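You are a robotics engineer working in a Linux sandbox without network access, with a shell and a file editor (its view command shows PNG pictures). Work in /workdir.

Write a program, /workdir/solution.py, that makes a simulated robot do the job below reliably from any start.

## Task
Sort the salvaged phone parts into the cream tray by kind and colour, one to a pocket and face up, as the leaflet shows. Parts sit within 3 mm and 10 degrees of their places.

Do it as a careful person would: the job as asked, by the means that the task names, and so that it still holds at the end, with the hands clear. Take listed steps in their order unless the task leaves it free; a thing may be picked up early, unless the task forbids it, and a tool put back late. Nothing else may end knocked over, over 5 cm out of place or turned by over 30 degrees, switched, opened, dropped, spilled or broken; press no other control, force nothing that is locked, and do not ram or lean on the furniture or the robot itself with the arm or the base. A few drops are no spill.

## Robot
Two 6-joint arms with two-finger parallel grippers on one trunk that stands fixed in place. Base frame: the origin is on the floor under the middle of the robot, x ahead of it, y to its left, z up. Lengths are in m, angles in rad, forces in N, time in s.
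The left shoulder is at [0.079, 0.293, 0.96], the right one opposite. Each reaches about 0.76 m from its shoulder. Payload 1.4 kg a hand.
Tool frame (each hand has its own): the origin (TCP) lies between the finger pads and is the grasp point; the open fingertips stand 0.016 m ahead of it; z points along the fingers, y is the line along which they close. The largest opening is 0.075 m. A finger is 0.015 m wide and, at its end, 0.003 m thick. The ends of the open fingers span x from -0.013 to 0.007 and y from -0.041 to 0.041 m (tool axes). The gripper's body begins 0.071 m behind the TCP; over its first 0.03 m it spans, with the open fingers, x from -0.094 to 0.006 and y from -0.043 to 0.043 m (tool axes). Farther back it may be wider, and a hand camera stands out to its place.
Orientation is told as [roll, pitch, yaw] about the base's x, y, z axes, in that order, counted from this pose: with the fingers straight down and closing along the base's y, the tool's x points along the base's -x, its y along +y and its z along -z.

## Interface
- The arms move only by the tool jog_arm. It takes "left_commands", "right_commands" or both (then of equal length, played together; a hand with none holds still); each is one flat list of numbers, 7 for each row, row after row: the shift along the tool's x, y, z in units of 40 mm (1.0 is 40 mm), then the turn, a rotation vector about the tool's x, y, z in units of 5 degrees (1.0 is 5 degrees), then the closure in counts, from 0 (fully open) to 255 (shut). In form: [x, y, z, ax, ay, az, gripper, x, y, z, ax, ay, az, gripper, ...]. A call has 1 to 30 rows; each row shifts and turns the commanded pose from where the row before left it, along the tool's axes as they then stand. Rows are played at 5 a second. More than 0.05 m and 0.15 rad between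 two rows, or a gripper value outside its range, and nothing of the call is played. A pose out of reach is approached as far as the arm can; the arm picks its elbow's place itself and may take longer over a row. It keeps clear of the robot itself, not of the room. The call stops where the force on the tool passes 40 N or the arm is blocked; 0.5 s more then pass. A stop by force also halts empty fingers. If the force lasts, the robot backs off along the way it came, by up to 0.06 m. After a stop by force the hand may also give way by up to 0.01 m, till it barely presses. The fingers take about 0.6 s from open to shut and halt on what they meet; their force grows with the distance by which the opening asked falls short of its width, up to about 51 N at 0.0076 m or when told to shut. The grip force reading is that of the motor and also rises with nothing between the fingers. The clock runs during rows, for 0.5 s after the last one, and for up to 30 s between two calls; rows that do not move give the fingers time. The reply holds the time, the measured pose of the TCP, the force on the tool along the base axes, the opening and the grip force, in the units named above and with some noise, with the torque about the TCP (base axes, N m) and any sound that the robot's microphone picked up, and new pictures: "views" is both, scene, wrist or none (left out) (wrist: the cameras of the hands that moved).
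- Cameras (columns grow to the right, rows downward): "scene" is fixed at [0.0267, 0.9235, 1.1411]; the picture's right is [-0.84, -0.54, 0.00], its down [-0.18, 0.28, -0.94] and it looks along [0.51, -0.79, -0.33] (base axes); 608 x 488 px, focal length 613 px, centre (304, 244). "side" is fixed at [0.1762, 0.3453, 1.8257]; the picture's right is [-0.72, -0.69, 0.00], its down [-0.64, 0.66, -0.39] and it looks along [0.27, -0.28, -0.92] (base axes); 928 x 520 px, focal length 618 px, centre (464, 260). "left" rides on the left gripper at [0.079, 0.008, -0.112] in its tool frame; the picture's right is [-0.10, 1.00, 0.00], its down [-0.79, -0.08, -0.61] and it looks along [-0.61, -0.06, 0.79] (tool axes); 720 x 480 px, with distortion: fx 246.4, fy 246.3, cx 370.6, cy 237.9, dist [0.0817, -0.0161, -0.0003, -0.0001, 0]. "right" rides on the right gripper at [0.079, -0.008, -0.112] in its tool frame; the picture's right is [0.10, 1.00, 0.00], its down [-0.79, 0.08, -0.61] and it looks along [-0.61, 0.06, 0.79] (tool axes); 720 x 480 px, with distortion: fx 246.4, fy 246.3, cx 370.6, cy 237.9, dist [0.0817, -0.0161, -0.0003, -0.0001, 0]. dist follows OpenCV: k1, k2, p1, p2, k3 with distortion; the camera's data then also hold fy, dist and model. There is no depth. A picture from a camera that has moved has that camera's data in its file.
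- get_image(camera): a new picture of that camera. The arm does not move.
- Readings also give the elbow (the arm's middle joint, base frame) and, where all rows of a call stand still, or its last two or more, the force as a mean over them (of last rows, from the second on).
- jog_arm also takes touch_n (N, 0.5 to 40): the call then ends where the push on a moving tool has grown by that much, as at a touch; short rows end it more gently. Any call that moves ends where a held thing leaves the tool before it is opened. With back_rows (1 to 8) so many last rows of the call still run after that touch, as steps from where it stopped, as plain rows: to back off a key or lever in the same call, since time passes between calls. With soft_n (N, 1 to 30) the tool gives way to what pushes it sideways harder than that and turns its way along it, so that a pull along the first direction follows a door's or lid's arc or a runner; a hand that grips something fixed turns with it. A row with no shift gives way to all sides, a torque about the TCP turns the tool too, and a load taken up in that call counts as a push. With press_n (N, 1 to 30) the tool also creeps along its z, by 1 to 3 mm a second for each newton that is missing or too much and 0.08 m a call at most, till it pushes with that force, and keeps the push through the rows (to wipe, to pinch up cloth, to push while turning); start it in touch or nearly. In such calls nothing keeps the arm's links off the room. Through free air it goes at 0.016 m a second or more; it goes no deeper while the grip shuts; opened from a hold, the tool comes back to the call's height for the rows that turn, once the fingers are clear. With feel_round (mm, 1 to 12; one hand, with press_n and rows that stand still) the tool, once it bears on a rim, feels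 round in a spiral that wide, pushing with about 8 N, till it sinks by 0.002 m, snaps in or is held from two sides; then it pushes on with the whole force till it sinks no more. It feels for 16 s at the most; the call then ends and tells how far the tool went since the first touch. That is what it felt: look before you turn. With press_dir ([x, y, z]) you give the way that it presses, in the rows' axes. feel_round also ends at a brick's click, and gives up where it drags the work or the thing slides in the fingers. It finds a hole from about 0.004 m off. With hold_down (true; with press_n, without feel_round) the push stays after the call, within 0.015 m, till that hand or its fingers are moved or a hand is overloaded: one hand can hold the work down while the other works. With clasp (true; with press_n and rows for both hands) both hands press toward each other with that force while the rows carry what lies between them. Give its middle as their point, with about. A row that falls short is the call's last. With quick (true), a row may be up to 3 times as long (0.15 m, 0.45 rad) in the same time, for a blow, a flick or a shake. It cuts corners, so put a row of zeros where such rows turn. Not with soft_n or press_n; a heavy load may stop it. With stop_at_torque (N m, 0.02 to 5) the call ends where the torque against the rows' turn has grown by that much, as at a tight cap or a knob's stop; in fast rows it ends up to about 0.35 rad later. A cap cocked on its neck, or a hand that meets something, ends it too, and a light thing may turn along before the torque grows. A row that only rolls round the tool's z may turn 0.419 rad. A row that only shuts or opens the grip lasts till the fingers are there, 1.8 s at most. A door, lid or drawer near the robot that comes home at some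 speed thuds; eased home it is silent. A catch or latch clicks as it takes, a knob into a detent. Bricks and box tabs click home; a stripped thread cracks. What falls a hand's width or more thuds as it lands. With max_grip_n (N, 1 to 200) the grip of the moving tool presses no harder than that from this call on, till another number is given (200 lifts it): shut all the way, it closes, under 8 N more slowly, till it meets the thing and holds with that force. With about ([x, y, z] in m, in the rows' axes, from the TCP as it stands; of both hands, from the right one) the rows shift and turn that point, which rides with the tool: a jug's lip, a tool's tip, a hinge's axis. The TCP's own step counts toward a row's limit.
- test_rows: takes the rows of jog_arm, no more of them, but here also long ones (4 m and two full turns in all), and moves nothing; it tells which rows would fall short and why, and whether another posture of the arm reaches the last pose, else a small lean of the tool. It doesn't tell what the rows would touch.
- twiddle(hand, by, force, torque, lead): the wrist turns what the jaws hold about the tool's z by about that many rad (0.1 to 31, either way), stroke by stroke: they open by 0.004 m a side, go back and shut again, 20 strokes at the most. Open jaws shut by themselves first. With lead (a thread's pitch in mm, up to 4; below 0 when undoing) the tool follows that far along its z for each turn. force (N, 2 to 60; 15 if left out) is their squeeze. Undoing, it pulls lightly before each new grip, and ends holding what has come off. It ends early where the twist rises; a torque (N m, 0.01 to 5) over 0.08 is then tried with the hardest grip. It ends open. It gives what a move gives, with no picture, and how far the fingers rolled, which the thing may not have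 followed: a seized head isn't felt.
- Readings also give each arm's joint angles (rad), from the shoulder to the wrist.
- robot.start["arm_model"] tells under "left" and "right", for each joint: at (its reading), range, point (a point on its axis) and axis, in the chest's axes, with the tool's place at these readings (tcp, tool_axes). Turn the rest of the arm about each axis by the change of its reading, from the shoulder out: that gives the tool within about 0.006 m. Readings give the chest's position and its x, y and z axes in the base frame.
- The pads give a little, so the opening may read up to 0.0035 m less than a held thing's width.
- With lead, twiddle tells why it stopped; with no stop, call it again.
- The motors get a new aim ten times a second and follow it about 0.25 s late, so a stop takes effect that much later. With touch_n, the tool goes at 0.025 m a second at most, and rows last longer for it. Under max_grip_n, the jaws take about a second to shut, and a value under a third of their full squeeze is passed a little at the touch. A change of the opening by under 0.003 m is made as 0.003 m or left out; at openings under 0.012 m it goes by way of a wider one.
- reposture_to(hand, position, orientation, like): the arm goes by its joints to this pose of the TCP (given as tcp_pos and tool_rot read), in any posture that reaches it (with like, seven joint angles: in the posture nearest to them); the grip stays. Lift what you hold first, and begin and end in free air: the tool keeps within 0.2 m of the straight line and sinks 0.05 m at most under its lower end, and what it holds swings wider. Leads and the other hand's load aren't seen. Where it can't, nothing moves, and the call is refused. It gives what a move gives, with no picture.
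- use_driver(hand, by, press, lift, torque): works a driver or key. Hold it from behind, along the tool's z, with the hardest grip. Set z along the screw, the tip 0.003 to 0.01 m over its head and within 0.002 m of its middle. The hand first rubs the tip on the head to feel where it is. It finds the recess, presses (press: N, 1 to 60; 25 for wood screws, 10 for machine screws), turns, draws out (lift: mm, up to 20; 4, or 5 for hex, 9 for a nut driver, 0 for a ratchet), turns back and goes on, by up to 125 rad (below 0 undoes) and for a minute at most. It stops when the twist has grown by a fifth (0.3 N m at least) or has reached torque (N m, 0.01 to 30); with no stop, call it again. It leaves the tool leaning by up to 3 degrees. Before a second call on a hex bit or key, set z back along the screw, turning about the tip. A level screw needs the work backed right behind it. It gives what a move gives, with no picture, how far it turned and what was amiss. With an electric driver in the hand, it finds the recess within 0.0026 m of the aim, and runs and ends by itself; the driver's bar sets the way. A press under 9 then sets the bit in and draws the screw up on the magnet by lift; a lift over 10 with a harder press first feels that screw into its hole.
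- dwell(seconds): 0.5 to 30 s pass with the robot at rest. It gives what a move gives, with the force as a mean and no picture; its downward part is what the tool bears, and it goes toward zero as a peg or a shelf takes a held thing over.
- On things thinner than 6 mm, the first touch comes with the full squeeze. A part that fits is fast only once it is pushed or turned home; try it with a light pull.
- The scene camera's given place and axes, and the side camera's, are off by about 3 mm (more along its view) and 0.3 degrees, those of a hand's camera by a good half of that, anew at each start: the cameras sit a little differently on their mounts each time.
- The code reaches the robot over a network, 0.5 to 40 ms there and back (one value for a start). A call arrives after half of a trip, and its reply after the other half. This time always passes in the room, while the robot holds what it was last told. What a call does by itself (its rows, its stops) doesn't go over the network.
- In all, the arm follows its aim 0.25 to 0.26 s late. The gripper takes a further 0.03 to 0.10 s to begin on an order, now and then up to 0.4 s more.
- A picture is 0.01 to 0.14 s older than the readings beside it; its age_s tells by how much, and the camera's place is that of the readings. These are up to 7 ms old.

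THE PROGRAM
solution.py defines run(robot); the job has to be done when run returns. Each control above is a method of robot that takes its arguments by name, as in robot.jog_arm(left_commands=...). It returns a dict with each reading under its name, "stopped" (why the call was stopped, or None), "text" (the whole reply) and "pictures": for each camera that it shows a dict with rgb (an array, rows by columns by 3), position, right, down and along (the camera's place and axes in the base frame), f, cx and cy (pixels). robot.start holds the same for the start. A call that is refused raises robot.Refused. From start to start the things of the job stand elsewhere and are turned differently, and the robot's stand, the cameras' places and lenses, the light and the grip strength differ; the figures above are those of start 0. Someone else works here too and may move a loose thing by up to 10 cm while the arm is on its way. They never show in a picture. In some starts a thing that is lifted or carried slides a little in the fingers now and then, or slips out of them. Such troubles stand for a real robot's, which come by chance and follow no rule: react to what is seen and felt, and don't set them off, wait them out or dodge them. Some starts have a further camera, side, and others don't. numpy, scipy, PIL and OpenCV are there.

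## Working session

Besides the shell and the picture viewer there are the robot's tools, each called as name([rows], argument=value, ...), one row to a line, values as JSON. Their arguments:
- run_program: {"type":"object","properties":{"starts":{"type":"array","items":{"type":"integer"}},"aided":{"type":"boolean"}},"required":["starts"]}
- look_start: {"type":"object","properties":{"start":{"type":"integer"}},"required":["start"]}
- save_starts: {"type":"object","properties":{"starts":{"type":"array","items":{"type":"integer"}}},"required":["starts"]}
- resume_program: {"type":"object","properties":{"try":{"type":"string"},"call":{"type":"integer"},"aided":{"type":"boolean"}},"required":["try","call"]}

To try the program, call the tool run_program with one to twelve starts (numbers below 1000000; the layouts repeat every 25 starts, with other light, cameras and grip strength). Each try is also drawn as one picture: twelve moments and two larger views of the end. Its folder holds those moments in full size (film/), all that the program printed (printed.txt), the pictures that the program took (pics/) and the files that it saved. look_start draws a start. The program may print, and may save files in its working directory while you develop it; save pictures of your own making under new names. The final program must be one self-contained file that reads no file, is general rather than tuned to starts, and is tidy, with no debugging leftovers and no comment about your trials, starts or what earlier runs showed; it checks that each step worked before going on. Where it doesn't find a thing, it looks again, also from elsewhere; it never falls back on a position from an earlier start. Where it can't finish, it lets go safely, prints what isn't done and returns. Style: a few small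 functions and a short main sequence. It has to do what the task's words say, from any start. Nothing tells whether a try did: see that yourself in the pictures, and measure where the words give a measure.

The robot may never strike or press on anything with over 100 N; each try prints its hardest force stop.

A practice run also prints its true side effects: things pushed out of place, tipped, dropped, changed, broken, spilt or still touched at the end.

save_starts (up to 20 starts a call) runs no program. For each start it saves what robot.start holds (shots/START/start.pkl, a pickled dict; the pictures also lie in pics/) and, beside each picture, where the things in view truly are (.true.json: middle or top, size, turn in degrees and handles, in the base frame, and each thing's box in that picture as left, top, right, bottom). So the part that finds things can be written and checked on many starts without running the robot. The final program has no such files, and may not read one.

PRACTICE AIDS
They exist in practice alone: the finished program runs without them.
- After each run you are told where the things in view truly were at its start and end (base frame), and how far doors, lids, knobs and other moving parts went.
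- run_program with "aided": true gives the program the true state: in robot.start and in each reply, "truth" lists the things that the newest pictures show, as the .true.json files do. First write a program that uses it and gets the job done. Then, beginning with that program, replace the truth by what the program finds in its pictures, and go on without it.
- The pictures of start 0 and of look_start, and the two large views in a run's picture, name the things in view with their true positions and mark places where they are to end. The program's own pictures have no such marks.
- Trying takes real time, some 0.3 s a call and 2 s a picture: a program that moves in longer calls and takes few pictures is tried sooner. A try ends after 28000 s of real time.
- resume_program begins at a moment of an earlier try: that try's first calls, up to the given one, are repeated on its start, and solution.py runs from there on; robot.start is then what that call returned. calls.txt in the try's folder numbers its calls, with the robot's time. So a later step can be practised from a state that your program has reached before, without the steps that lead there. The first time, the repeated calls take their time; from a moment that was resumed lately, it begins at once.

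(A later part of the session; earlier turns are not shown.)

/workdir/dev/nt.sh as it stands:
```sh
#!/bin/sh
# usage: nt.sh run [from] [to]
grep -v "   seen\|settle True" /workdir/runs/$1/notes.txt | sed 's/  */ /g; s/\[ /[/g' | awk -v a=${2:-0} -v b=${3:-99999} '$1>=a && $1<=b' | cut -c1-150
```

run_program(starts=[98,99,91,76])

```text
start 98: the program ran to its end; ended at 4961 s after 2201 calls; force stops 0; side effects: none; picture: runs/036_start98/film.png
truly, at the start (base frame, m): charge port board middle [0.513, -0.299, 0.732], turned 68.0 degrees; charge port board middle [0.577, -0.31, 0.732], turned -117.0 degrees; charge port board middle [0.489, 0.469, 0.732], turned 106.0 degrees; charge port board middle [0.551, 0.475, 0.732], turned 106.0 degrees; charge port board middle [0.502, 0.378, 0.732], turned -79.0 degrees; charge port board middle [0.366, 0.457, 0.732], turned -91.0 degrees; dual sim holder middle [0.468, -0.197, 0.731], turned -102.0 degrees; dual sim holder middle [0.534, -0.209, 0.731], turned 81.0 degrees; dual sim holder middle [0.452, -0.289, 0.731], turned 77.0 degrees; dual sim holder middle [0.308, 0.452, 0.731], turned -105.0 degrees; dual sim holder middle [0.596, -0.219, 0.731], turned -111.0 degrees; dual sim holder middle [0.557, 0.383, 0.731], turned 80.0 degrees; camera bezel middle [0.351, -0.177, 0.731], turned -118.0 degrees; camera module middle [0.576, 0.409, 0.727], turned -12.0 degrees; camera bezel middle [0.331, -0.266, 0.731], turned -88.0 degrees; camera module middle [0.613, -0.249, 0.727], turned -2.0 degrees
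truly, at the end (base frame, m): charge port board middle [0.518, 0.208, 0.729], turned -90.0 degrees; charge port board middle [0.479, 0.208, 0.729], turned -90.0 degrees; charge port board middle [0.518, 0.108, 0.729], turned -91.0 degrees; charge port board middle [0.479, 0.107, 0.729], turned -89.0 degrees; charge port board middle [0.425, 0.012, 0.732], turned -71.0 degrees; charge port board middle [0.517, 0.007, 0.729], turned -91.0 degrees; dual sim holder middle [0.424, 0.044, 0.728], turned -89.0 degrees; dual sim holder middle [0.422, -0.015, 0.728], turned -90.0 degrees; dual sim holder middle [0.389, 0.044, 0.728], turned -90.0 degrees; dual sim holder middle [0.388, -0.015, 0.728], turned -89.0 degrees; dual sim holder middle [0.354, 0.044, 0.728], turned -90.0 degrees; dual sim holder middle [0.353, -0.015, 0.728], turned -89.0 degrees; camera bezel middle [0.415, 0.106, 0.728], turned 0.0 degrees; camera module middle [0.414, 0.244, 0.731], turned 180.0 degrees; camera bezel middle [0.363, 0.106, 0.728], turned 0.0 degrees; camera module middle [0.271, -0.18, 0.724], turned 89.0 degrees
 holder: dropped.
Trouble with a red holder: dropped.
Trouble with a yellow holder: dropped.
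Trouble with a yellow holder: the hand did not settle.
Trouble with a bezel: dropped.
Trouble with a module: dropped.
Trouble with a module: dropped.
Trouble with a module: the fingers missed it.
Trouble with a module: the fingers missed it.
Trouble with a module: the hand did not settle.
Trouble with a module: the fingers missed it.
Trouble with a module: the fingers missed it.
Trouble with a module: the fingers missed it.
Trouble with a module: the fingers missed it.
Trouble with a module: the fingers missed it.
Trouble with a module: it is not there.
Trouble with a module: it is not there.
Trouble with a module: the fingers missed it.
Trouble with a module: the fingers missed it.
Trouble with a module: the fingers missed it.
Trouble with a module: the fingers missed it.
Trouble with a module: the fingers missed it.
Trouble with a module: the hand did not settle.
Trouble with a module: the fingers missed it.
Trouble with a module: the fingers missed it.
Trouble with a module: it is not there.
Trouble with a module: the fingers missed it.
Trouble with a module: the fingers missed it.
Trouble with a module: the fingers missed it.
Trouble with a module: the fingers missed it.
Trouble with a module: the fingers missed it.
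Trouble with a module: the fingers missed it.
Trouble with a module: the fingers missed it.
Trouble with a module: the fingers missed it.
Trouble with a module: it is not there.
Trouble with a module: the fingers missed it.
Trouble with a black board: the hand did not settle.
Trouble with a black board: it is not there.
Trouble with a black board: dropped.
Trouble with a black board: it is not there.
Trouble with a module: it is not there.
Trouble with a module: the fingers missed it.
Trouble with a module: the fingers missed it.
Trouble with a module: the fingers missed it.
Trouble with a module: the fingers missed it.
Trouble with a module: the fingers missed it.
Trouble with a module: the fingers missed it.
Trouble with a module: the hand did not settle.
Trouble with a module: the fingers missed it.
Trouble with a module: the fingers missed it.
Trouble with a module: the fingers missed it.
Trouble with a module: it is not there.
Trouble with a module: the fingers missed it.
Trouble with a module: the fingers missed it.
Trouble with a module: dropped.
Trouble with a module: the hand did not settle.
Trouble with a black board: it is not there.
CUT

start 99: the program ran to its end; ended at 2969 s after 1359 calls; force stops 0; side effects: none; picture: runs/036_start99/film.png
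truly, at the start (base frame, m): charge port board middle [0.576, -0.383, 0.732], turned 81.0 degrees; charge port board middle [0.641, -0.381, 0.732], turned -104.0 degrees; charge port board middle [0.565, 0.374, 0.732], turned 102.0 degrees; charge port board middle [0.628, 0.376, 0.732], turned 103.0 degrees; charge port board middle [0.573, 0.282, 0.732], turned -82.0 degrees; charge port board middle [0.442, 0.369, 0.732], turned -94.0 degrees; dual sim holder middle [0.509, -0.293, 0.731], turned -89.0 degrees; dual sim holder middle [0.576, -0.291, 0.731], turned 93.0 degrees; dual sim holder middle [0.514, -0.387, 0.731], turned 90.0 degrees; dual sim holder middle [0.384, 0.368, 0.731], turned -109.0 degrees; dual sim holder middle [0.639, -0.288, 0.731], turned -98.0 degrees; dual sim holder middle [0.629, 0.284, 0.731], turned 77.0 degrees; camera bezel middle [0.391, -0.299, 0.731], turned -106.0 degrees; camera module middle [0.602, 0.394, 0.727], turned 106.0 degrees; camera bezel middle [0.391, -0.391, 0.731], turned -75.0 degrees; camera module middle [0.492, -0.369, 0.73], turned 154.0 degrees
truly, at the end (base frame, m): charge port board middle [0.617, 0.109, 0.729], turned -90.0 degrees; charge port board middle [0.576, 0.11, 0.729], turned -91.0 degrees; charge port board middle [0.577, 0.01, 0.729], turned -91.0 degrees; charge port board middle [0.616, 0.009, 0.729], turned -90.0 degrees; charge port board middle [0.616, -0.091, 0.729], turned -89.0 degrees; charge port board middle [0.577, -0.09, 0.729], turned -90.0 degrees; dual sim holder middle [0.522, -0.055, 0.728], turned -89.0 degrees; dual sim holder middle [0.522, -0.115, 0.728], turned -89.0 degrees; dual sim holder middle [0.487, -0.055, 0.728], turned -90.0 degrees; dual sim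 holder middle [0.487, -0.115, 0.728], turned -92.0 degrees; dual sim holder middle [0.452, -0.055, 0.728], turned -91.0 degrees; dual sim holder middle [0.451, -0.115, 0.728], turned -89.0 degrees; camera bezel middle [0.462, 0.053, 0.728], turned -1.0 degrees; camera module middle [0.511, 0.107, 0.731], turned 0.0 degrees; camera bezel middle [0.461, 0.007, 0.728], turned -1.0 degrees; camera module middle [0.46, 0.108, 0.731], turned 90.0 degrees
Trouble with a blue board: it did not get there.
Trouble with a blue board: it is not there.
Trouble with a module: the fingers missed it.
Trouble with a module: the fingers missed it.
Trouble with a module: the fingers missed it.
Trouble with a module: the fingers missed it.
Trouble with a module: the fingers missed it.
Trouble with a module: the fingers missed it.
Trouble with a module: the fingers missed it.
Trouble with a module: the fingers missed it.
Trouble with a green board: dropped.
Trouble with a black board: dropped.
Trouble with a yellow holder: dropped.
Trouble with a yellow holder: the fingers missed it.
Trouble with a purple holder: dropped.
Trouble with a bezel: dropped.
Trouble with a bezel: dropped.
Trouble with a bezel: dropped.
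Trouble with a bezel: dropped.
Trouble with a module: it slipped.
Trouble with a module: the fingers missed it.
Trouble with a module: dropped.
Trouble with a blue board: dropped.
All parts are in their pockets.

start 91: the program ran to its end; ended at 3196 s after 1536 calls; force stops 0; side effects: none; picture: runs/036_start91/film.png
truly, at the start (base frame, m): charge port board middle [0.535, -0.32, 0.732], turned 78.0 degrees; charge port board middle [0.6, -0.321, 0.732], turned -107.0 degrees; charge port board middle [0.513, 0.418, 0.732], turned 98.0 degrees; charge port board middle [0.576, 0.415, 0.732], turned 98.0 degrees; charge port board middle [0.513, 0.326, 0.732], turned -87.0 degrees; charge port board middle [0.39, 0.423, 0.732], turned -99.0 degrees; dual sim holder middle [0.473, -0.228, 0.731], turned -92.0 degrees; dual sim holder middle [0.54, -0.228, 0.731], turned 91.0 degrees; dual sim holder middle [0.474, -0.321, 0.731], turned 87.0 degrees; dual sim holder middle [0.332, 0.426, 0.731], turned -114.0 degrees; dual sim holder middle [0.603, -0.228, 0.731], turned -101.0 degrees; dual sim holder middle [0.569, 0.323, 0.731], turned 72.0 degrees; camera bezel middle [0.355, -0.228, 0.731], turned -108.0 degrees; camera module middle [0.472, 0.468, 0.727], turned -55.0 degrees; camera bezel middle [0.35, -0.32, 0.731], turned -78.0 degrees; camera module middle [0.357, -0.191, 0.727], turned -137.0 degrees
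truly, at the end (base frame, m): charge port board middle [0.566, 0.161, 0.729], turned -90.0 degrees; charge port board middle [0.527, 0.161, 0.729], turned -90.0 degrees; charge port board middle [0.526, 0.061, 0.729], turned -90.0 degrees; charge port board middle [0.565, 0.061, 0.729], turned -90.0 degrees; charge port board middle [0.565, -0.039, 0.729], turned -90.0 degrees; charge port board middle [0.527, -0.039, 0.729], turned -89.0 degrees; dual sim holder middle [0.472, -0.004, 0.728], turned -88.0 degrees; dual sim holder middle [0.471, -0.063, 0.728], turned -90.0 degrees; dual sim holder middle [0.437, -0.004, 0.728], turned -89.0 degrees; dual sim holder middle [0.437, -0.063, 0.728], turned -90.0 degrees; dual sim holder middle [0.454, -0.035, 0.731], turned -97.0 degrees; dual sim holder middle [0.401, -0.004, 0.728], turned -91.0 degrees; camera bezel middle [0.411, 0.105, 0.728], turned 1.0 degrees; camera module middle [0.41, 0.198, 0.731], turned 90.0 degrees; camera bezel middle [0.411, 0.058, 0.728], turned -1.0 degrees; camera module middle [0.412, 0.158, 0.731], turned -90.0 degrees
Trouble with a blue board: it is not there.
Trouble with a blue board: dropped.
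Trouble with a green board: dropped.
Trouble with a green board: dropped.
Trouble with a black board: dropped.
Trouble with a black board: the fingers missed it.
Trouble with a black board: it is not there.
Trouble with a black board: it did not get there.
Trouble with a black board: the hand did not settle.
Trouble with a black board: dropped.
Trouble with a red holder: dropped.
Trouble with a yellow holder: dropped.
Trouble with a purple holder: dropped.
Trouble with a bezel: dropped.
Trouble with a bezel: dropped.
Trouble with a module: dropped.
Trouble with a module: the fingers missed it.
Trouble with a module: it slipped.
Trouble with a module: the fingers missed it.
Trouble with a module: the fingers missed it.
Trouble with a module: dropped.
Not done: no purple holder in its pocket.

start 76: the program ran to its end; ended at 4251 s after 2016 calls; force stops 0; side effects: none; picture: runs/036_start76/film.png
truly, at the start (base frame, m): charge port board middle [0.571, -0.363, 0.732], turned 66.0 degrees; charge port board middle [0.635, -0.377, 0.732], turned -119.0 degrees; charge port board middle [0.545, 0.338, 0.732], turned 100.0 degrees; charge port board middle [0.607, 0.338, 0.732], turned 101.0 degrees; charge port board middle [0.549, 0.246, 0.732], turned -84.0 degrees; charge port board middle [0.422, 0.338, 0.732], turned -96.0 degrees; dual sim holder middle [0.53, -0.259, 0.731], turned -104.0 degrees; dual sim holder middle [0.596, -0.274, 0.731], turned 78.0 degrees; dual sim holder middle [0.511, -0.351, 0.731], turned 75.0 degrees; dual sim holder middle [0.363, 0.338, 0.731], turned -111.0 degrees; dual sim holder middle [0.657, -0.287, 0.731], turned -113.0 degrees; dual sim holder middle [0.605, 0.246, 0.731], turned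 75.0 degrees; camera bezel middle [0.415, -0.234, 0.731], turned -121.0 degrees; camera module middle [0.387, 0.188, 0.726], turned -65.0 degrees; camera bezel middle [0.39, -0.323, 0.731], turned -90.0 degrees; camera module middle [0.477, -0.365, 0.727], turned 30.0 degrees
truly, at the end (base frame, m): charge port board middle [0.616, 0.109, 0.729], turned -92.0 degrees; charge port board middle [0.576, 0.11, 0.729], turned -90.0 degrees; charge port board middle [0.615, 0.009, 0.729], turned -93.0 degrees; charge port board middle [0.576, 0.009, 0.729], turned -90.0 degrees; charge port board middle [0.615, -0.092, 0.729], turned -91.0 degrees; charge port board middle [0.576, -0.091, 0.729], turned -94.0 degrees; dual sim holder middle [0.52, -0.056, 0.728], turned -90.0 degrees; dual sim holder middle [0.519, -0.114, 0.728], turned -89.0 degrees; dual sim holder middle [0.486, -0.055, 0.728], turned -91.0 degrees; dual sim holder middle [0.485, -0.114, 0.728], turned -90.0 degrees; dual sim holder middle [0.45, -0.056, 0.728], turned -92.0 degrees; dual sim holder middle [0.45, -0.115, 0.728], turned -91.0 degrees; camera bezel middle [0.509, 0.006, 0.728], turned 87.0 degrees; camera module middle [0.511, 0.144, 0.731], turned 179.0 degrees; camera bezel middle [0.459, 0.053, 0.728], turned -7.0 degrees; camera module middle [0.46, 0.106, 0.731], turned -89.0 degrees
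Trouble with a blue board: dropped.
Trouble with a blue board: dropped.
Trouble with a module: the fingers missed it.
Trouble with a module: the fingers missed it.
Trouble with a module: the fingers missed it.
Trouble with a module: the fingers missed it.
Trouble with a module: the fingers missed it.
Trouble with a module: the fingers missed it.
Trouble with a module: the fingers missed it.
Trouble with a module: the fingers missed it.
Trouble with a module: the fingers missed it.
Trouble with a module: the fingers missed it.
Trouble with a module: the fingers missed it.
Trouble with a module: the fingers missed it.
Trouble with a module: the fingers missed it.
Trouble with a module: the fingers missed it.
Trouble with a module: the fingers missed it.
Trouble with a module: the fingers missed it.
Trouble with a module: the fingers missed it.
Trouble with a module: the fingers missed it.
Trouble with a module: the fingers missed it.
Trouble with a module: the fingers missed it.
Trouble with a black board: dropped.
Trouble with a black board: dropped.
Trouble with a red holder: dropped.
Trouble with a red holder: dropped.
Trouble with a red holder: the hand did not settle.
Trouble with a yellow holder: dropped.
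Trouble with a yellow holder: it did not get there.
Trouble with a yellow holder: dropped.
Trouble with a purple holder: dropped.
Trouble with a purple holder: dropped.
Trouble with a bezel: dropped.
Trouble with a bezel: dropped.
Trouble with a bezel: the fingers missed it.
Trouble with a bezel: dropped.
Trouble with a module: the fingers missed it.
Trouble with a module: dropped.
Trouble with a module: dropped.
Trouble with a green board: dropped.
All parts are in their pockets.
```

```bash
cd /workdir/dev; ./nt.sh 036_start76 | grep -A3 "PLAN module\|PLAN side\|PLAN down" | grep -v "^--" | head -90
```

```text
161 PLAN module [87.6 296.4 -4. 3.1 -5.7 330.5] 0.44 ('left', 50, 3, 3) to [-155. 130. 0.] s 2.9
164 refind False share 0.4 1.8 s view 163
164 locate module black share 0.55 moved [-0.5 2.3 0.1 31.1] z -3.9 tilt 0.2 | loc 0.4 [1.2 0.7 -2.9] view 163
170 shut 0.0 tip [91.4 294.6 3. ]
180 PLAN module [87.1 298.4 -4. -3.8 -4.4 346.2] 0.45 ('left', 43, 3, 0) to [-155. 130. 0.] s 2.9
182 locate module black share 0.49 moved [-1.6 4.2 -0. 23. ] z -4.0 tilt 0.2 | loc 0.46 [-0.4 0.5 -2.2] view 181
186 shut 0.0 tip [89.3 300.9 5.2]
186 FAILED the fingers missed it
195 PLAN module [87.9 298.6 -4.2 4.7 2.6 285.2] 0.51 ('left', 27, 0, 3) to [-155. 130. 785.4] s 3.6
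197 locate module black share 0.73 moved [2.9 2.7 0.3 3.2] z -4.0 tilt 0.4 | loc None view 196
199 locate module black share 0.74 moved [-0.2 0.3 -0. -12.2] z -4.0 tilt 0.4 | loc None view 198
202 shut 0.0 tip [96. 299.9 4.8]
211 PLAN module [90.1 301. -4.1 5.7 -4.2 279.3] 0.53 ('left', 22, 0, 3) to [-155. 130. 785.4] s 2.4
213 locate module black share 0.73 moved [0.4 -1.1 0.3 -21.6] z -3.8 tilt 0.5 | loc None view 212
215 locate module black share 0.74 moved [-0. -0.5 0.1 2. ] z -3.9 tilt 0.6 | loc None view 214
219 shut 0.8 tip [86.6 300.2 5.4]
228 PLAN module [90.4 300.4 -3.9 4.6 -4.2 288. ] 0.54 ('left', 36, 0, 0) to [-155. 130. 0.] s 2.1
230 locate module black share 0.72 moved [0.1 -1.5 -0. -23.5] z -3.9 tilt 0.5 | loc None view 229
232 locate module black share 0.62 moved [-0.8 -0.3 0.1 -2.7] z -3.9 tilt 0.6 | loc None view 231
236 shut 0.0 tip [87.5 296.9 4.3]
245 PLAN module [90.2 298.7 -3.8 -3.9 -9.2 258.6] 0.41 ('left', 22, 0, 3) to [-155. 130. 785.4] s 1.9
247 locate module black share 0.72 moved [-0.8 -0.8 -0.1 0.9] z -3.9 tilt 0.3 | loc None view 246
249 locate module black share 0.74 moved [0.6 -0.1 -0. 2.6] z -4.0 tilt 0.3 | loc None view 248
252 shut 0.0 tip [87.4 296. 6.6]
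261 PLAN module [89. 297.9 -3.9 7.1 -7.7 263.8] 0.52 ('left', 43, 0, 0) to [-155. 130. 0.] s 2.1
263 locate module black share 0.69 moved [1.2 0. 0. -4.4] z -3.9 tilt 0.4 | loc None view 262
268 shut 0.0 tip [89.1 297. 6.3]
268 FAILED the fingers missed it
277 PLAN module [89.1 298.1 -4. 5. -4.4 294.3] 0.51 ('left', 22, 0, 3) to [-155. 130. 785.4] s 3.9
279 locate module black share 0.74 moved [0.9 0.6 0. -29.9] z -4.0 tilt 0.4 | loc None view 278
281 locate module black share 0.74 moved [-0.2 -0. 0.1 -3.9] z -3.9 tilt 0.6 | loc None view 280
285 shut 0.0 tip [87. 298. 5.]
294 PLAN module [89.5 299.2 -4. 5.1 -3.7 291.7] 0.54 ('left', 50, 0, 3) to [-155. 130. 0.] s 2.6
296 locate module black share 0.68 moved [0.7 0.1 0.2 8.3] z -3.8 tilt 0.5 | loc None view 295
301 shut 0.0 tip [93.4 300.1 7.6]
301 FAILED the fingers missed it
310 PLAN module [89.4 299.4 -3.9 2.6 -5.1 283.3] 0.5 ('left', 36, 0, 0) to [-155. 130. 0.] s 3.0
312 locate module black share 0.71 moved [1.3 -0.7 0. -19.5] z -3.9 tilt 0.3 | loc None view 311
315 locate module black share 0.6 moved [-0.1 0.3 0.2 -0.7] z -3.8 tilt 0.7 | loc None view 314
318 shut 0.0 tip [89.1 299.6 4.3]
327 PLAN module [88.2 298.4 -4. 6.2 -4.5 267.6] 0.51 ('left', 22, 0, 3) to [-155. 130. 785.4] s 2.4
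329 locate module black share 0.75 moved [0.5 -0.2 0.1 -9.8] z -3.9 tilt 0.6 | loc None view 328
331 locate module black share 0.72 moved [0.6 0. 0. 38.9] z -4.0 tilt 0.6 | loc None view 330
336 shut 0.0 tip [85.4 300. 4.6]
345 PLAN module [87.6 300.5 -4.1 2.3 -1.3 284.4] 0.49 ('left', 50, 0, 3) to [-155. 130. 0.] s 0.9
347 locate module black share 0.67 moved [2.7 0.8 0.3 9.6] z -3.8 tilt 0.7 | loc None view 346
352 shut 0.0 tip [89.7 301.7 6. ]
352 FAILED the fingers missed it
362 PLAN module [89.2 301.6 -4.1 2.7 -5.9 292.2] 0.58 ('left', 22, 0, 3) to [-155. 130. 785.4] s 5.4
364 locate module black share 0.71 moved [0.4 -0.8 0.2 -15.4] z -3.9 tilt 0.4 | loc None view 363
366 locate module black share 0.73 moved [0.3 0.5 0.1 -4.2] z -3.9 tilt 0.5 | loc None view 365
369 shut 0.0 tip [86.6 300.1 4.7]
378 PLAN module [89.1 301. -4. 2.7 -8. 283.6] 0.55 ('left', 50, 0, 3) to [-155. 130. 0.] s 4.5
380 locate module black share 0.66 moved [0.2 -0.4 0.1 -14.8] z -3.9 tilt 0.5 | loc None view 379
386 shut 0.3 tip [88.6 301.2 5.1]
386 FAILED the fingers missed it
395 PLAN module [89. 301.1 -4.1 5.6 -4.1 285.2] 0.59 ('left', 36, 0, 0) to [-155. 130. 0.] s 3.2
397 locate module black share 0.71 moved [1.6 -0.3 0.2 -20.9] z -3.9 tilt 0.4 | loc None view 396
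400 locate module black share 0.67 moved [0.6 1. 0.1 17.6] z -3.9 tilt 0.9 | loc None view 399
404 shut 0.0 tip [89. 302. 5.6]
413 PLAN module [88.1 300.2 -4. 0.7 -6. 277.3] 0.44 ('left', 22, 0, 3) to [-155. 130. 785.4] s 2.6
415 locate module black share 0.73 moved [1.2 1.5 -0. 0.7] z -4.0 tilt 0.3 | loc None view 414
418 locate module black share 0.72 moved [0.2 0.3 0.1 0.6] z -3.9 tilt 0.6 | loc None view 417
421 shut 0.5 tip [86.2 302.2 5.9]
430 PLAN module [88.7 301.6 -4. 4. -7.1 272. ] 0.47 ('left', 50, 0, 3) to [-155. 130. 0.] s 2.5
432 locate module black share 0.66 moved [1.7 1. 0.3 29.2] z -3.7 tilt 0.7 | loc None view 431
437 shut 0.0 tip [90.8 304.5 7.4]
437 FAILED the fingers missed it
446 PLAN module [89.2 302.4 -4. 6.7 -6.1 271.6] 0.53 ('left', 22, 0, 3) to [-155. 130. 785.4] s 3.7
448 locate module black share 0.72 moved [1. -0.5 0.1 21.1] z -3.9 tilt 0.6 | loc None view 447
450 locate module black share 0.78 moved [-0.1 -0.4 0.1 -23.3] z -3.9 tilt 0.7 | loc None view 449
453 shut 0.0 tip [87.6 300.2 6.4]
462 PLAN module [89.3 302.2 -4. 4.4 -5.8 269.6] 0.54 ('left', 50, 0, 3) to [-155. 130. 0.] s 2.6
464 locate module black share 0.66 moved [0.6 0.2 0.2 11.2] z -3.7 tilt 0.7 | loc None view 463
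472 shut 0.3 tip [88.9 303.2 4.6]
472 FAILED the fingers missed it
481 PLAN module [89.5 303.4 -3.9 -0.5 -6.9 281.2] 0.58 ('left', 36, 0, 0) to [-155. 130. 0.] s 2.4
483 locate module black share 0.69 moved [1.5 -1.5 -0. -16.7] z -3.9 tilt 0.3 | loc None view 482
485 locate module black share 0.62 moved [-2. 0.3 0.1 4.7] z -3.9 tilt 0.8 | loc None view 484
488 shut 0.0 tip [85.8 301.1 2.9]
1508 PLAN module [91.6 304.1 -4.1 -2.4 -0.5 235.4] 0.66 ('left', 27, 0, 0) to [-155. 130. 0.] s 6.7
1510 locate module black share 0.7 moved [0.9 -1.3 0. -7.9] z -4.0 tilt 0.6 | loc None view 1509
1513 locate module black share 0.7 moved [1.8 -0.1 0.1 -2. ] z -3.9 tilt 0.6 | loc None view 1512
1516 shut 13.5 tip [98.5 303.9 -2.4]
1532 PLAN module [-50.7 -377.5 -4.1 -5.3 -4.6 481.7] 0.73 ('right', 27, 3, 0) to [-155. -150. 785.4] s 3.2
1535 locate module black share 0.68 moved [-0.1 -0.1 0.2 7.8] z -3.9 tilt 0.3 | loc None view 1534
1537 locate module black share 0.61 moved [-0.5 0.8 -0.1 -0.3] z -4.1 tilt 0.3 | loc None view 1536
1542 shut 13.2 tip [-49.7 -378.1 -1.9]
1664 PLAN module [-142.7 179.2 -7. 224.2 36. 447.2] 0.58 ('left', 22, 3, 3) to [-18.6 135.2 -0.5] s 1.6
1666 locate module black share 0.76 moved [-1. 3.3 5.4 -18. ] z -1.6 tilt 13.4 | loc 0.66 [0.6 0. 0.7] view 1665
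```

```bash
cd /workdir/dev; cat l14.py; python l14.py 036_start76 89 300 0 160 216; ./nt.sh 036_start76 140 215 | head -50; grep "seen" ../runs/036_start76/notes.txt | head -24 | sed 's/  */ /g' | cut -c1-90
```

```text
from lib import *
# crops around a world point: RUN x y z ids...
d=sys.argv[1];p=np.array(list(map(float,sys.argv[2:5])))*MM;ids=list(map(int,sys.argv[5:]));ims=[]
locs,hands=pickle.load(open('../runs/'+d+'/locs.pkl','rb'));L={l[0]:l for l in locs}
for v in load(d,lambda i,n:ids[0]<=i<=ids[1] if len(ids)==2 else i in ids):
    if not v.shows(p[None])[0]: continue
    M=[(Part(KINDS[L[v.i][1]],L[v.i][2],None).edges,L[v.i][5],(0,255,0))] if v.i in L else []
    im=crop(v,p,48,4,M);cv2.putText(im,str(v.i),(3,14),0,.5,(255,255,255));ims.append(im)
rm=os.path.exists('m1.png') and os.remove('m1.png')
mont(ims[:12],4,'m1.png')
144 there blue board [17.3 74.3 8.2 0.7 1.1 9.7] 0.47 False
144 PLAN blue board [17.3 74.3 8.2 0.7 1.1 9.7] 0.47 ('left', 36, 0, 0) to [47.3 101. 0.8] s 1.1
146 locate board blue share 0.6 moved [-0.2 -0.1 0. 4.8] z 8.2 tilt 0.3 | loc 0.81 [-0.1 0.3 -0.3] view 145
151 shut 43.5 tip [12.2 75. 3.6]
154 obs 0.78 [0.1 -0. 1. ]
154 in hand [0.7 -0. 0.5 -1.9 -6.1 -0.3] 0.75 wide [0.7 0.6 -6.3] 0.75 view 153
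156 obs 0.79 [0.5 -0. 0.7]
158 obs 0.7 [0.5 0.2 1.1]
158 RELEASE blue board [-0.4 0.4 9.9 6.5 -10.6 6.6] tip z 5.7
161 obs 0.68 [0.2 0.8 -0.4]
161 locate board blue share 0.68 moved [-0.3 0.3 0.3 -8.6] z 0.3 tilt 0.3 | loc 0.68 [0.2 0.8 -0.4] view 160
161 LIES blue board [-0.7 0.7 0.3 4. -2.4 -2. ] seated
161 PLAN module [87.6 296.4 -4. 3.1 -5.7 330.5] 0.44 ('left', 50, 3, 3) to [-155. 130. 0.] s 2.9
164 refind False share 0.4 1.8 s view 163
164 locate module black share 0.55 moved [-0.5 2.3 0.1 31.1] z -3.9 tilt 0.2 | loc 0.4 [1.2 0.7 -2.9] view 163
170 shut 0.0 tip [91.4 294.6 3. ]
170 FAILED the fingers missed it
171 shut 0.0 tip [91.3 294.6 2.9]
172 EXAMINE [91.3 294.6 0. ]
176 refind False share 0.23 4.0 s view 175
180 there black board [19. 237.6 3.4 6.4 -6.7 102.2] 0.75 False
180 there purple holder [75.3 238. 2.4 -5. -28.4 2879.2] 0.56 False
180 there green board [14.8 329. 3.1 8. 2. -2959.5] 0.46 False
180 there module [87.1 298.4 -4. -3.8 -4.4 346.2] 0.45 False
180 there green board [78. 327.8 3.1 1.2 -2.3 -2945.8] 0.4 False
180 PLAN module [87.1 298.4 -4. -3.8 -4.4 346.2] 0.45 ('left', 43, 3, 0) to [-155. 130. 0.] s 2.9
182 locate module black share 0.49 moved [-1.6 4.2 -0. 23. ] z -4.0 tilt 0.2 | loc 0.46 [-0.4 0.5 -2.2] view 181
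186 shut 0.0 tip [89.3 300.9 5.2]
186 FAILED the fingers missed it
187 shut 0.0 tip [89.3 301. 5.4]
188 EXAMINE [89.3 301. 0. ]
195 there black board [19. 237.6 3.4 6.4 -6.7 102.2] 0.75 False
195 there purple holder [75.3 238. 2.4 -5. -28.4 2879.2] 0.56 False
195 there module [87.9 298.6 -4.2 4.7 2.6 285.2] 0.51 False
195 there green board [14.8 329. 3.1 8. 2. -2959.5] 0.46 False
195 there green board [75.2 328.1 2.8 -6. -9.3 -2966.4] 0.41 False
195 PLAN module [87.9 298.6 -4.2 4.7 2.6 285.2] 0.51 ('left', 27, 0, 3) to [-155. 130. 785.4] s 3.6
197 locate module black share 0.73 moved [2.9 2.7 0.3 3.2] z -4.0 tilt 0.4 | loc None view 196
199 locate module black share 0.74 moved [-0.2 0.3 -0. -12.2] z -4.0 tilt 0.4 | loc None view 198
202 shut 0.0 tip [96. 299.9 4.8]
202 FAILED the fingers missed it
203 shut 0.0 tip [95.9 299.8 4.8]
204 EXAMINE [95.9 299.8 0. ]
211 there black board [19. 237.6 3.4 6.4 -6.7 102.2] 0.75 False
211 there purple holder [75.3 238. 2.4 -5. -28.4 2879.2] 0.56 False
211 there module [90.1 301. -4.1 5.7 -4.2 279.3] 0.53 False
211 there green board [14.8 329. 3.1 8. 2. -2959.5] 0.46 False
211 there green board [75.2 328.1 2.8 -6. -9.3 -2966.4] 0.41 False
211 PLAN module [90.1 301. -4.1 5.7 -4.2 279.3] 0.53 ('left', 22, 0, 3) to [-155. 130. 785.4] s 2.4
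213 locate module black share 0.73 moved [0.4 -1.1 0.3 -21.6] z -3.8 tilt 0.5 | loc None view 212
25 seen bezel [-107.2 237.2 2.7 28.2 5.2 225.1] 0.78
25 seen black board [ 19. 237.6 3.4 6.4 -6.7 102.2] 0.75
25 seen module [-123.5 286.3 -3.7 0.3 -4. 102.5] 0.74
25 seen yellow holder [-166.8 329.7 3.2 -14.9 0.2 -366.8] 0.67
25 seen black board [-108.3 329.3 3.4 4.9 3.4 -108.7] 0.67
25 seen module [-142.5 180.8 -5.4 252.9 52.5 472.3] 0.61
25 seen purple holder [ 75.8 236.7 2.8 -2.1 -2.5 2868.7] 0.53
25 seen green board [ 14.8 329. 3.1 8. 2. -2959.5] 0.46
25 seen module [ 87.6 296.4 -4. 3.1 -5.7 330.5] 0.44
25 seen green board [ 78. 327.8 3.1 1.2 -2.3 -2945.8] 0.4
51 seen bezel [-139.1 -333.4 3. 16.2 2.2 -8.9] 0.88
51 seen bezel [-114.8 -244.5 2.9 -0.5 5.8 1032.9] 0.71
51 seen red holder [ 1.2 -269.1 2.5 -4.3 -0.1 -249.5] 0.7
51 seen bezel [ -58.9 -256.8 2.6 20. 22.9 1155.8] 0.69
51 seen module [ -51.6 -376.1 -3.9 -4.7 -0.9 542.2] 0.65
51 seen yellow holder [ -17.5 -361.6 2.8 -1.7 6.9 2876.8] 0.62
51 seen red holder [ 66.5 -283.9 3. 9.9 -5.8 2933.6] 0.61
51 seen purple holder [ 127.5 -299. 2.8 -31.4 12.6 -419.3] 0.57
51 seen blue board [ 105.4 -387.1 2.9 -0.2 -14.8 -506.6] 0.42
51 seen blue board [ 42.3 -373.8 3. 3.8 -0.1 2727.5] 0.4
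51 seen black board [ 40.4 -99.8 1.4 -16.6 97.7 -20. ] 0.16
1375 seen module [-123.9 286.1 -4. 4.1 -3.4 108.2] 0.82
1375 seen module [-142.4 179. -4.4 212.6 24.1 425.1] 0.79
1375 seen module [ 91.6 304.1 -4.1 -2.4 -0.5 235.4] 0.66
```

View /workdir/dev/m1.png

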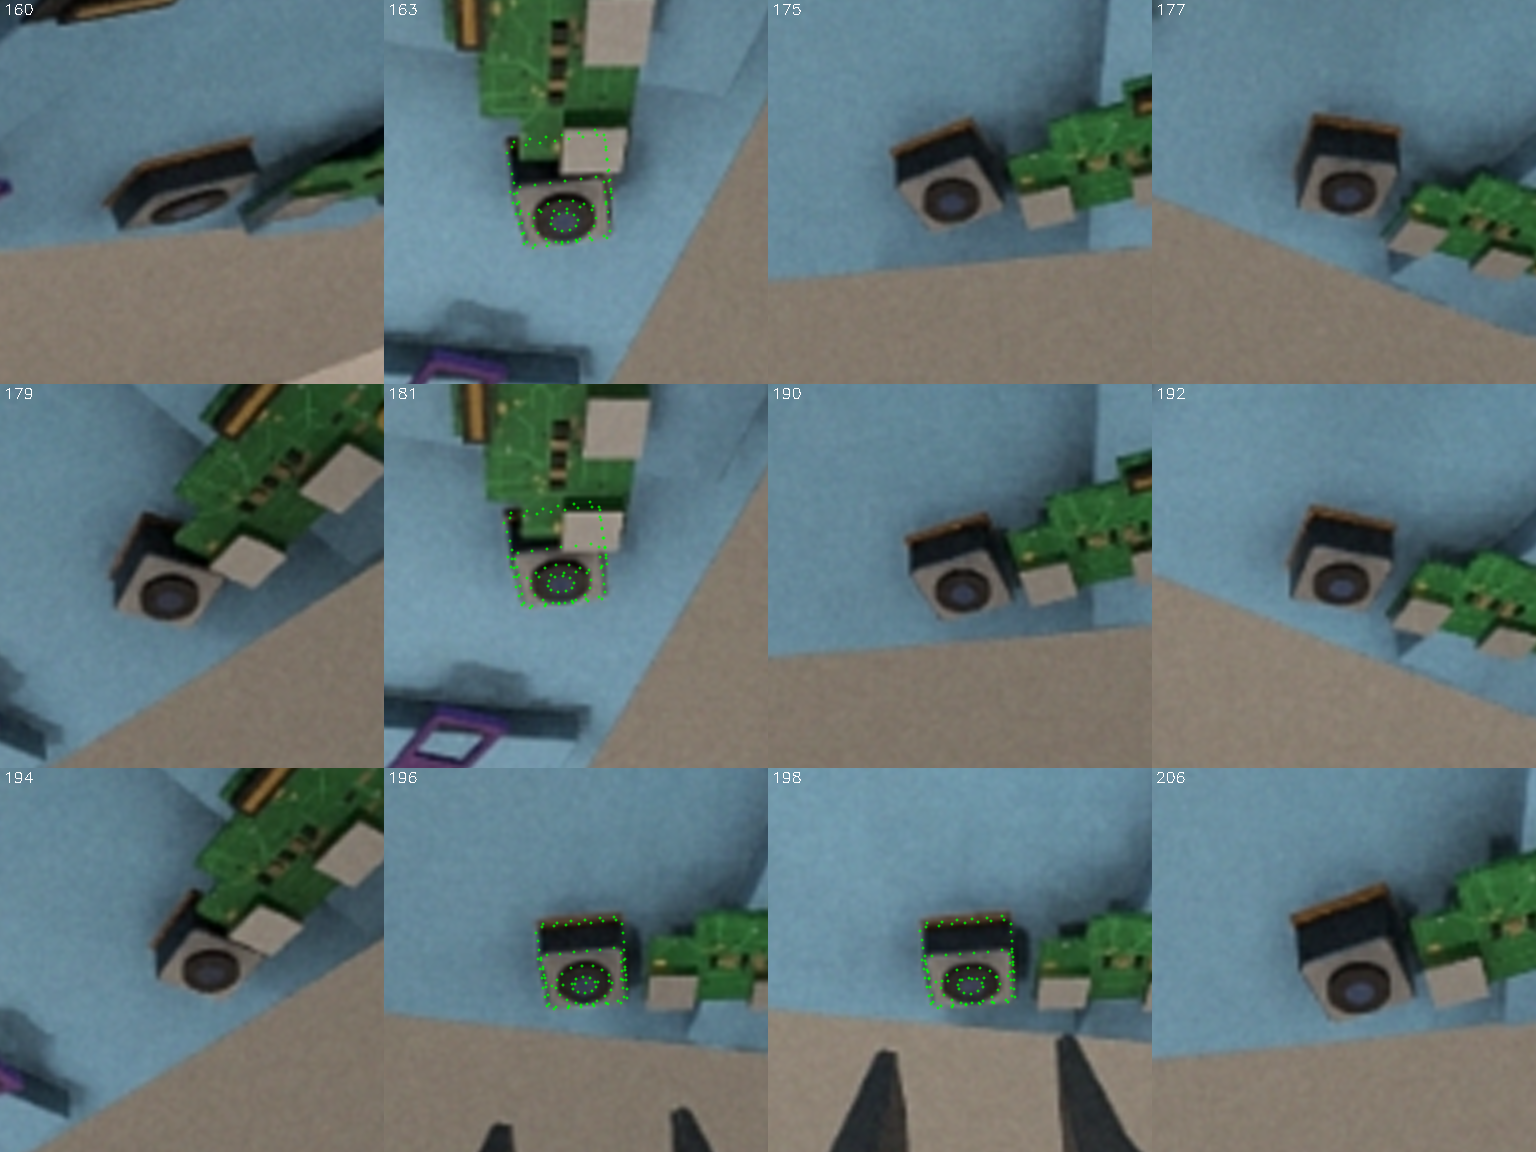

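```bash
cd /workdir/dev; ./nt.sh 036_start99 | grep "PLAN module\|PLAN side\|PLAN down\|FAILED\|DROP" | cut -c1-120 | head -70; grep "seen" ../runs/036_start99/notes.txt | head -12 | sed 's/  */ /g' | cut -c1-90
```

```text
76 FAILED it did not get there
149 FAILED it is not there
180 PLAN module [73.7 387.3 -4.1 4.6 -4.3 296. ] 0.67 ('left', 27, 0, 0) to [-155. 165. 0.] s 1.1
187 FAILED the fingers missed it
196 PLAN module [71.6 388.5 -3.9 -3.8 0. 161.4] 0.57 ('left', 22, 0, 0) to [-155. 165. 0.] s 4.4
204 FAILED the fingers missed it
219 PLAN module [67.3 387.4 -4.1 -7.5 -4.3 146.9] 0.5 ('left', 36, 0, 3) to [-155. 165. 785.4] s 3.2
228 FAILED the fingers missed it
237 PLAN module [73.6 387.3 -3.8 -3.7 -10.9 202.9] 0.52 ('left', 22, 0, 0) to [-155. 165. 0.] s 2.7
246 FAILED the fingers missed it
255 PLAN module [74. 387. -3.6 -3.7 -6.2 1513.6] 0.56 ('left', 22, 3, 0) to [-155. 165. 0.] s 3.5
262 FAILED the fingers missed it
271 PLAN module [75.6 385.4 -3.3 1.9 -7.4 194.3] 0.53 ('left', 43, 0, 3) to [-155. 165. 785.4] s 2.6
279 FAILED the fingers missed it
288 PLAN module [77.2 386.5 -3.9 -8.8 -13. 16.1] 0.54 ('left', 36, 0, 3) to [-155. 165. 785.4] s 2.3
295 FAILED the fingers missed it
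304 PLAN module [67.9 385.2 -3.4 1.2 -5. 20.5] 0.46 ('left', 22, 0, 0) to [-155. 165. 0.] s 4.4
313 FAILED the fingers missed it
393 DROP green board [-118.6 4.4 39.9]
393 FAILED dropped
492 DROP black board [-109.9 -7.9 40.4]
492 FAILED dropped
680 PLAN module [-36.5 -382.1 -0.3 -536.1 -67. -497.7] 0.64 ('right', 16, 1, 0) to [-155. -220. 0.] s 2.6
760 DROP yellow holder [0.6 -22.1 37.3]
760 FAILED dropped
778 FAILED the fingers missed it
820 DROP purple holder [-71.6 -69.6 29.7]
820 FAILED dropped
904 DROP bezel [-25.3 135.3 30.3]
904 FAILED dropped
942 DROP bezel [-18.8 -183.3 28.9]
942 FAILED dropped
1002 DROP bezel [-45.7 -84.9 28.9]
1002 FAILED dropped
1042 DROP bezel [-67.4 -11. 28.4]
1042 FAILED dropped
1052 PLAN module [158.4 88.6 -7. -5.1 2.5 934.3] 0.52 ('left', 50, 3, 3) to [-155. -10. 785.4] s 2.3
1059 FAILED it slipped
1067 PLAN module [159.7 87.7 -6.8 -7.9 -10.5 905.5] 0.58 ('left', 50, 3, 3) to [-155. -10. 785.4] s 2.9
1085 PLAN module [-156.2 -11.6 -6.8 -6.3 -3.7 809.9] 0.53 ('left', 22, 3, 0) to [-17.4 135.5 0. ] s 1.3
1104 PLAN module [63.5 383.2 -4.1 8.4 -5.3 41.4] 0.7 ('left', 22, 0, 0) to [-17.4 97.3 0. ] s 3.2
1111 FAILED the fingers missed it
1120 PLAN module [61.1 383.1 -4. 3.6 -0.8 -235.3] 0.51 ('left', 27, 1, 0) to [-17.4 97.3 0. ] s 2.3
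1140 PLAN module [14.4 424.5 -6.7 -4.3 -9.9 1152.8] 0.8 ('left', 22, 0, 0) to [-68.5 135.5 0. ] s 1.6
1160 PLAN module [-158.9 -221.6 -6.8 -6.8 1. 210.4] 0.6 ('right', 8, 0, 0) to [-155. -10. 785.4] s 3.7
1176 PLAN module [-154.7 -9.6 -7.1 -2.1 -4.9 773.5] 0.69 ('left', 16, 3, 0) to [-68.5 97.3 0. ] s 0.6
1187 DROP module [-120.2 30.5 30.9]
1187 FAILED dropped
1195 PLAN module [-126.4 25.6 -7.1 -0.6 0.4 318.2] 0.85 ('left', 8, 0, 0) to [-68.5 97.3 0. ] s 1.4
1263 DROP blue board [-71.7 81.8 29.7]
1263 FAILED dropped
25 seen bezel [-83.1 268.7 2.5 16.5 3.7 260.9] 0.76
25 seen module [ 15.2 422.1 -4.5 -202. -139.5 1166. ] 0.75
25 seen yellow holder [-146. 358.9 3. -19.6 -1.5 -332.8] 0.68
25 seen black board [-87.6 360.7 3.2 7.4 2.7 -72.1] 0.63
25 seen module [158.9 87.7 -7. -4. -2.3 900.9] 0.63
25 seen black board [ 42.9 273.8 3.2 4.8 0.8 139.6] 0.61
25 seen module [ 73.7 385.2 -4. 2.8 -3.9 277.2] 0.61
25 seen purple holder [ 99.7 275.5 2.6 2. -40.3 2925.5] 0.56
25 seen green board [ 35.7 364.9 3.2 12.3 -5.7 -2932.9] 0.46
25 seen green board [ 98.3 367.5 3.2 13.9 -0.8 -2918. ] 0.44
51 seen bezel [-138.2 -309.1 3.6 -0.1 7.2 -274. ] 0.84
51 seen bezel [ -81.5 -307.2 2.7 -10.7 17.4 1403.5] 0.81
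```

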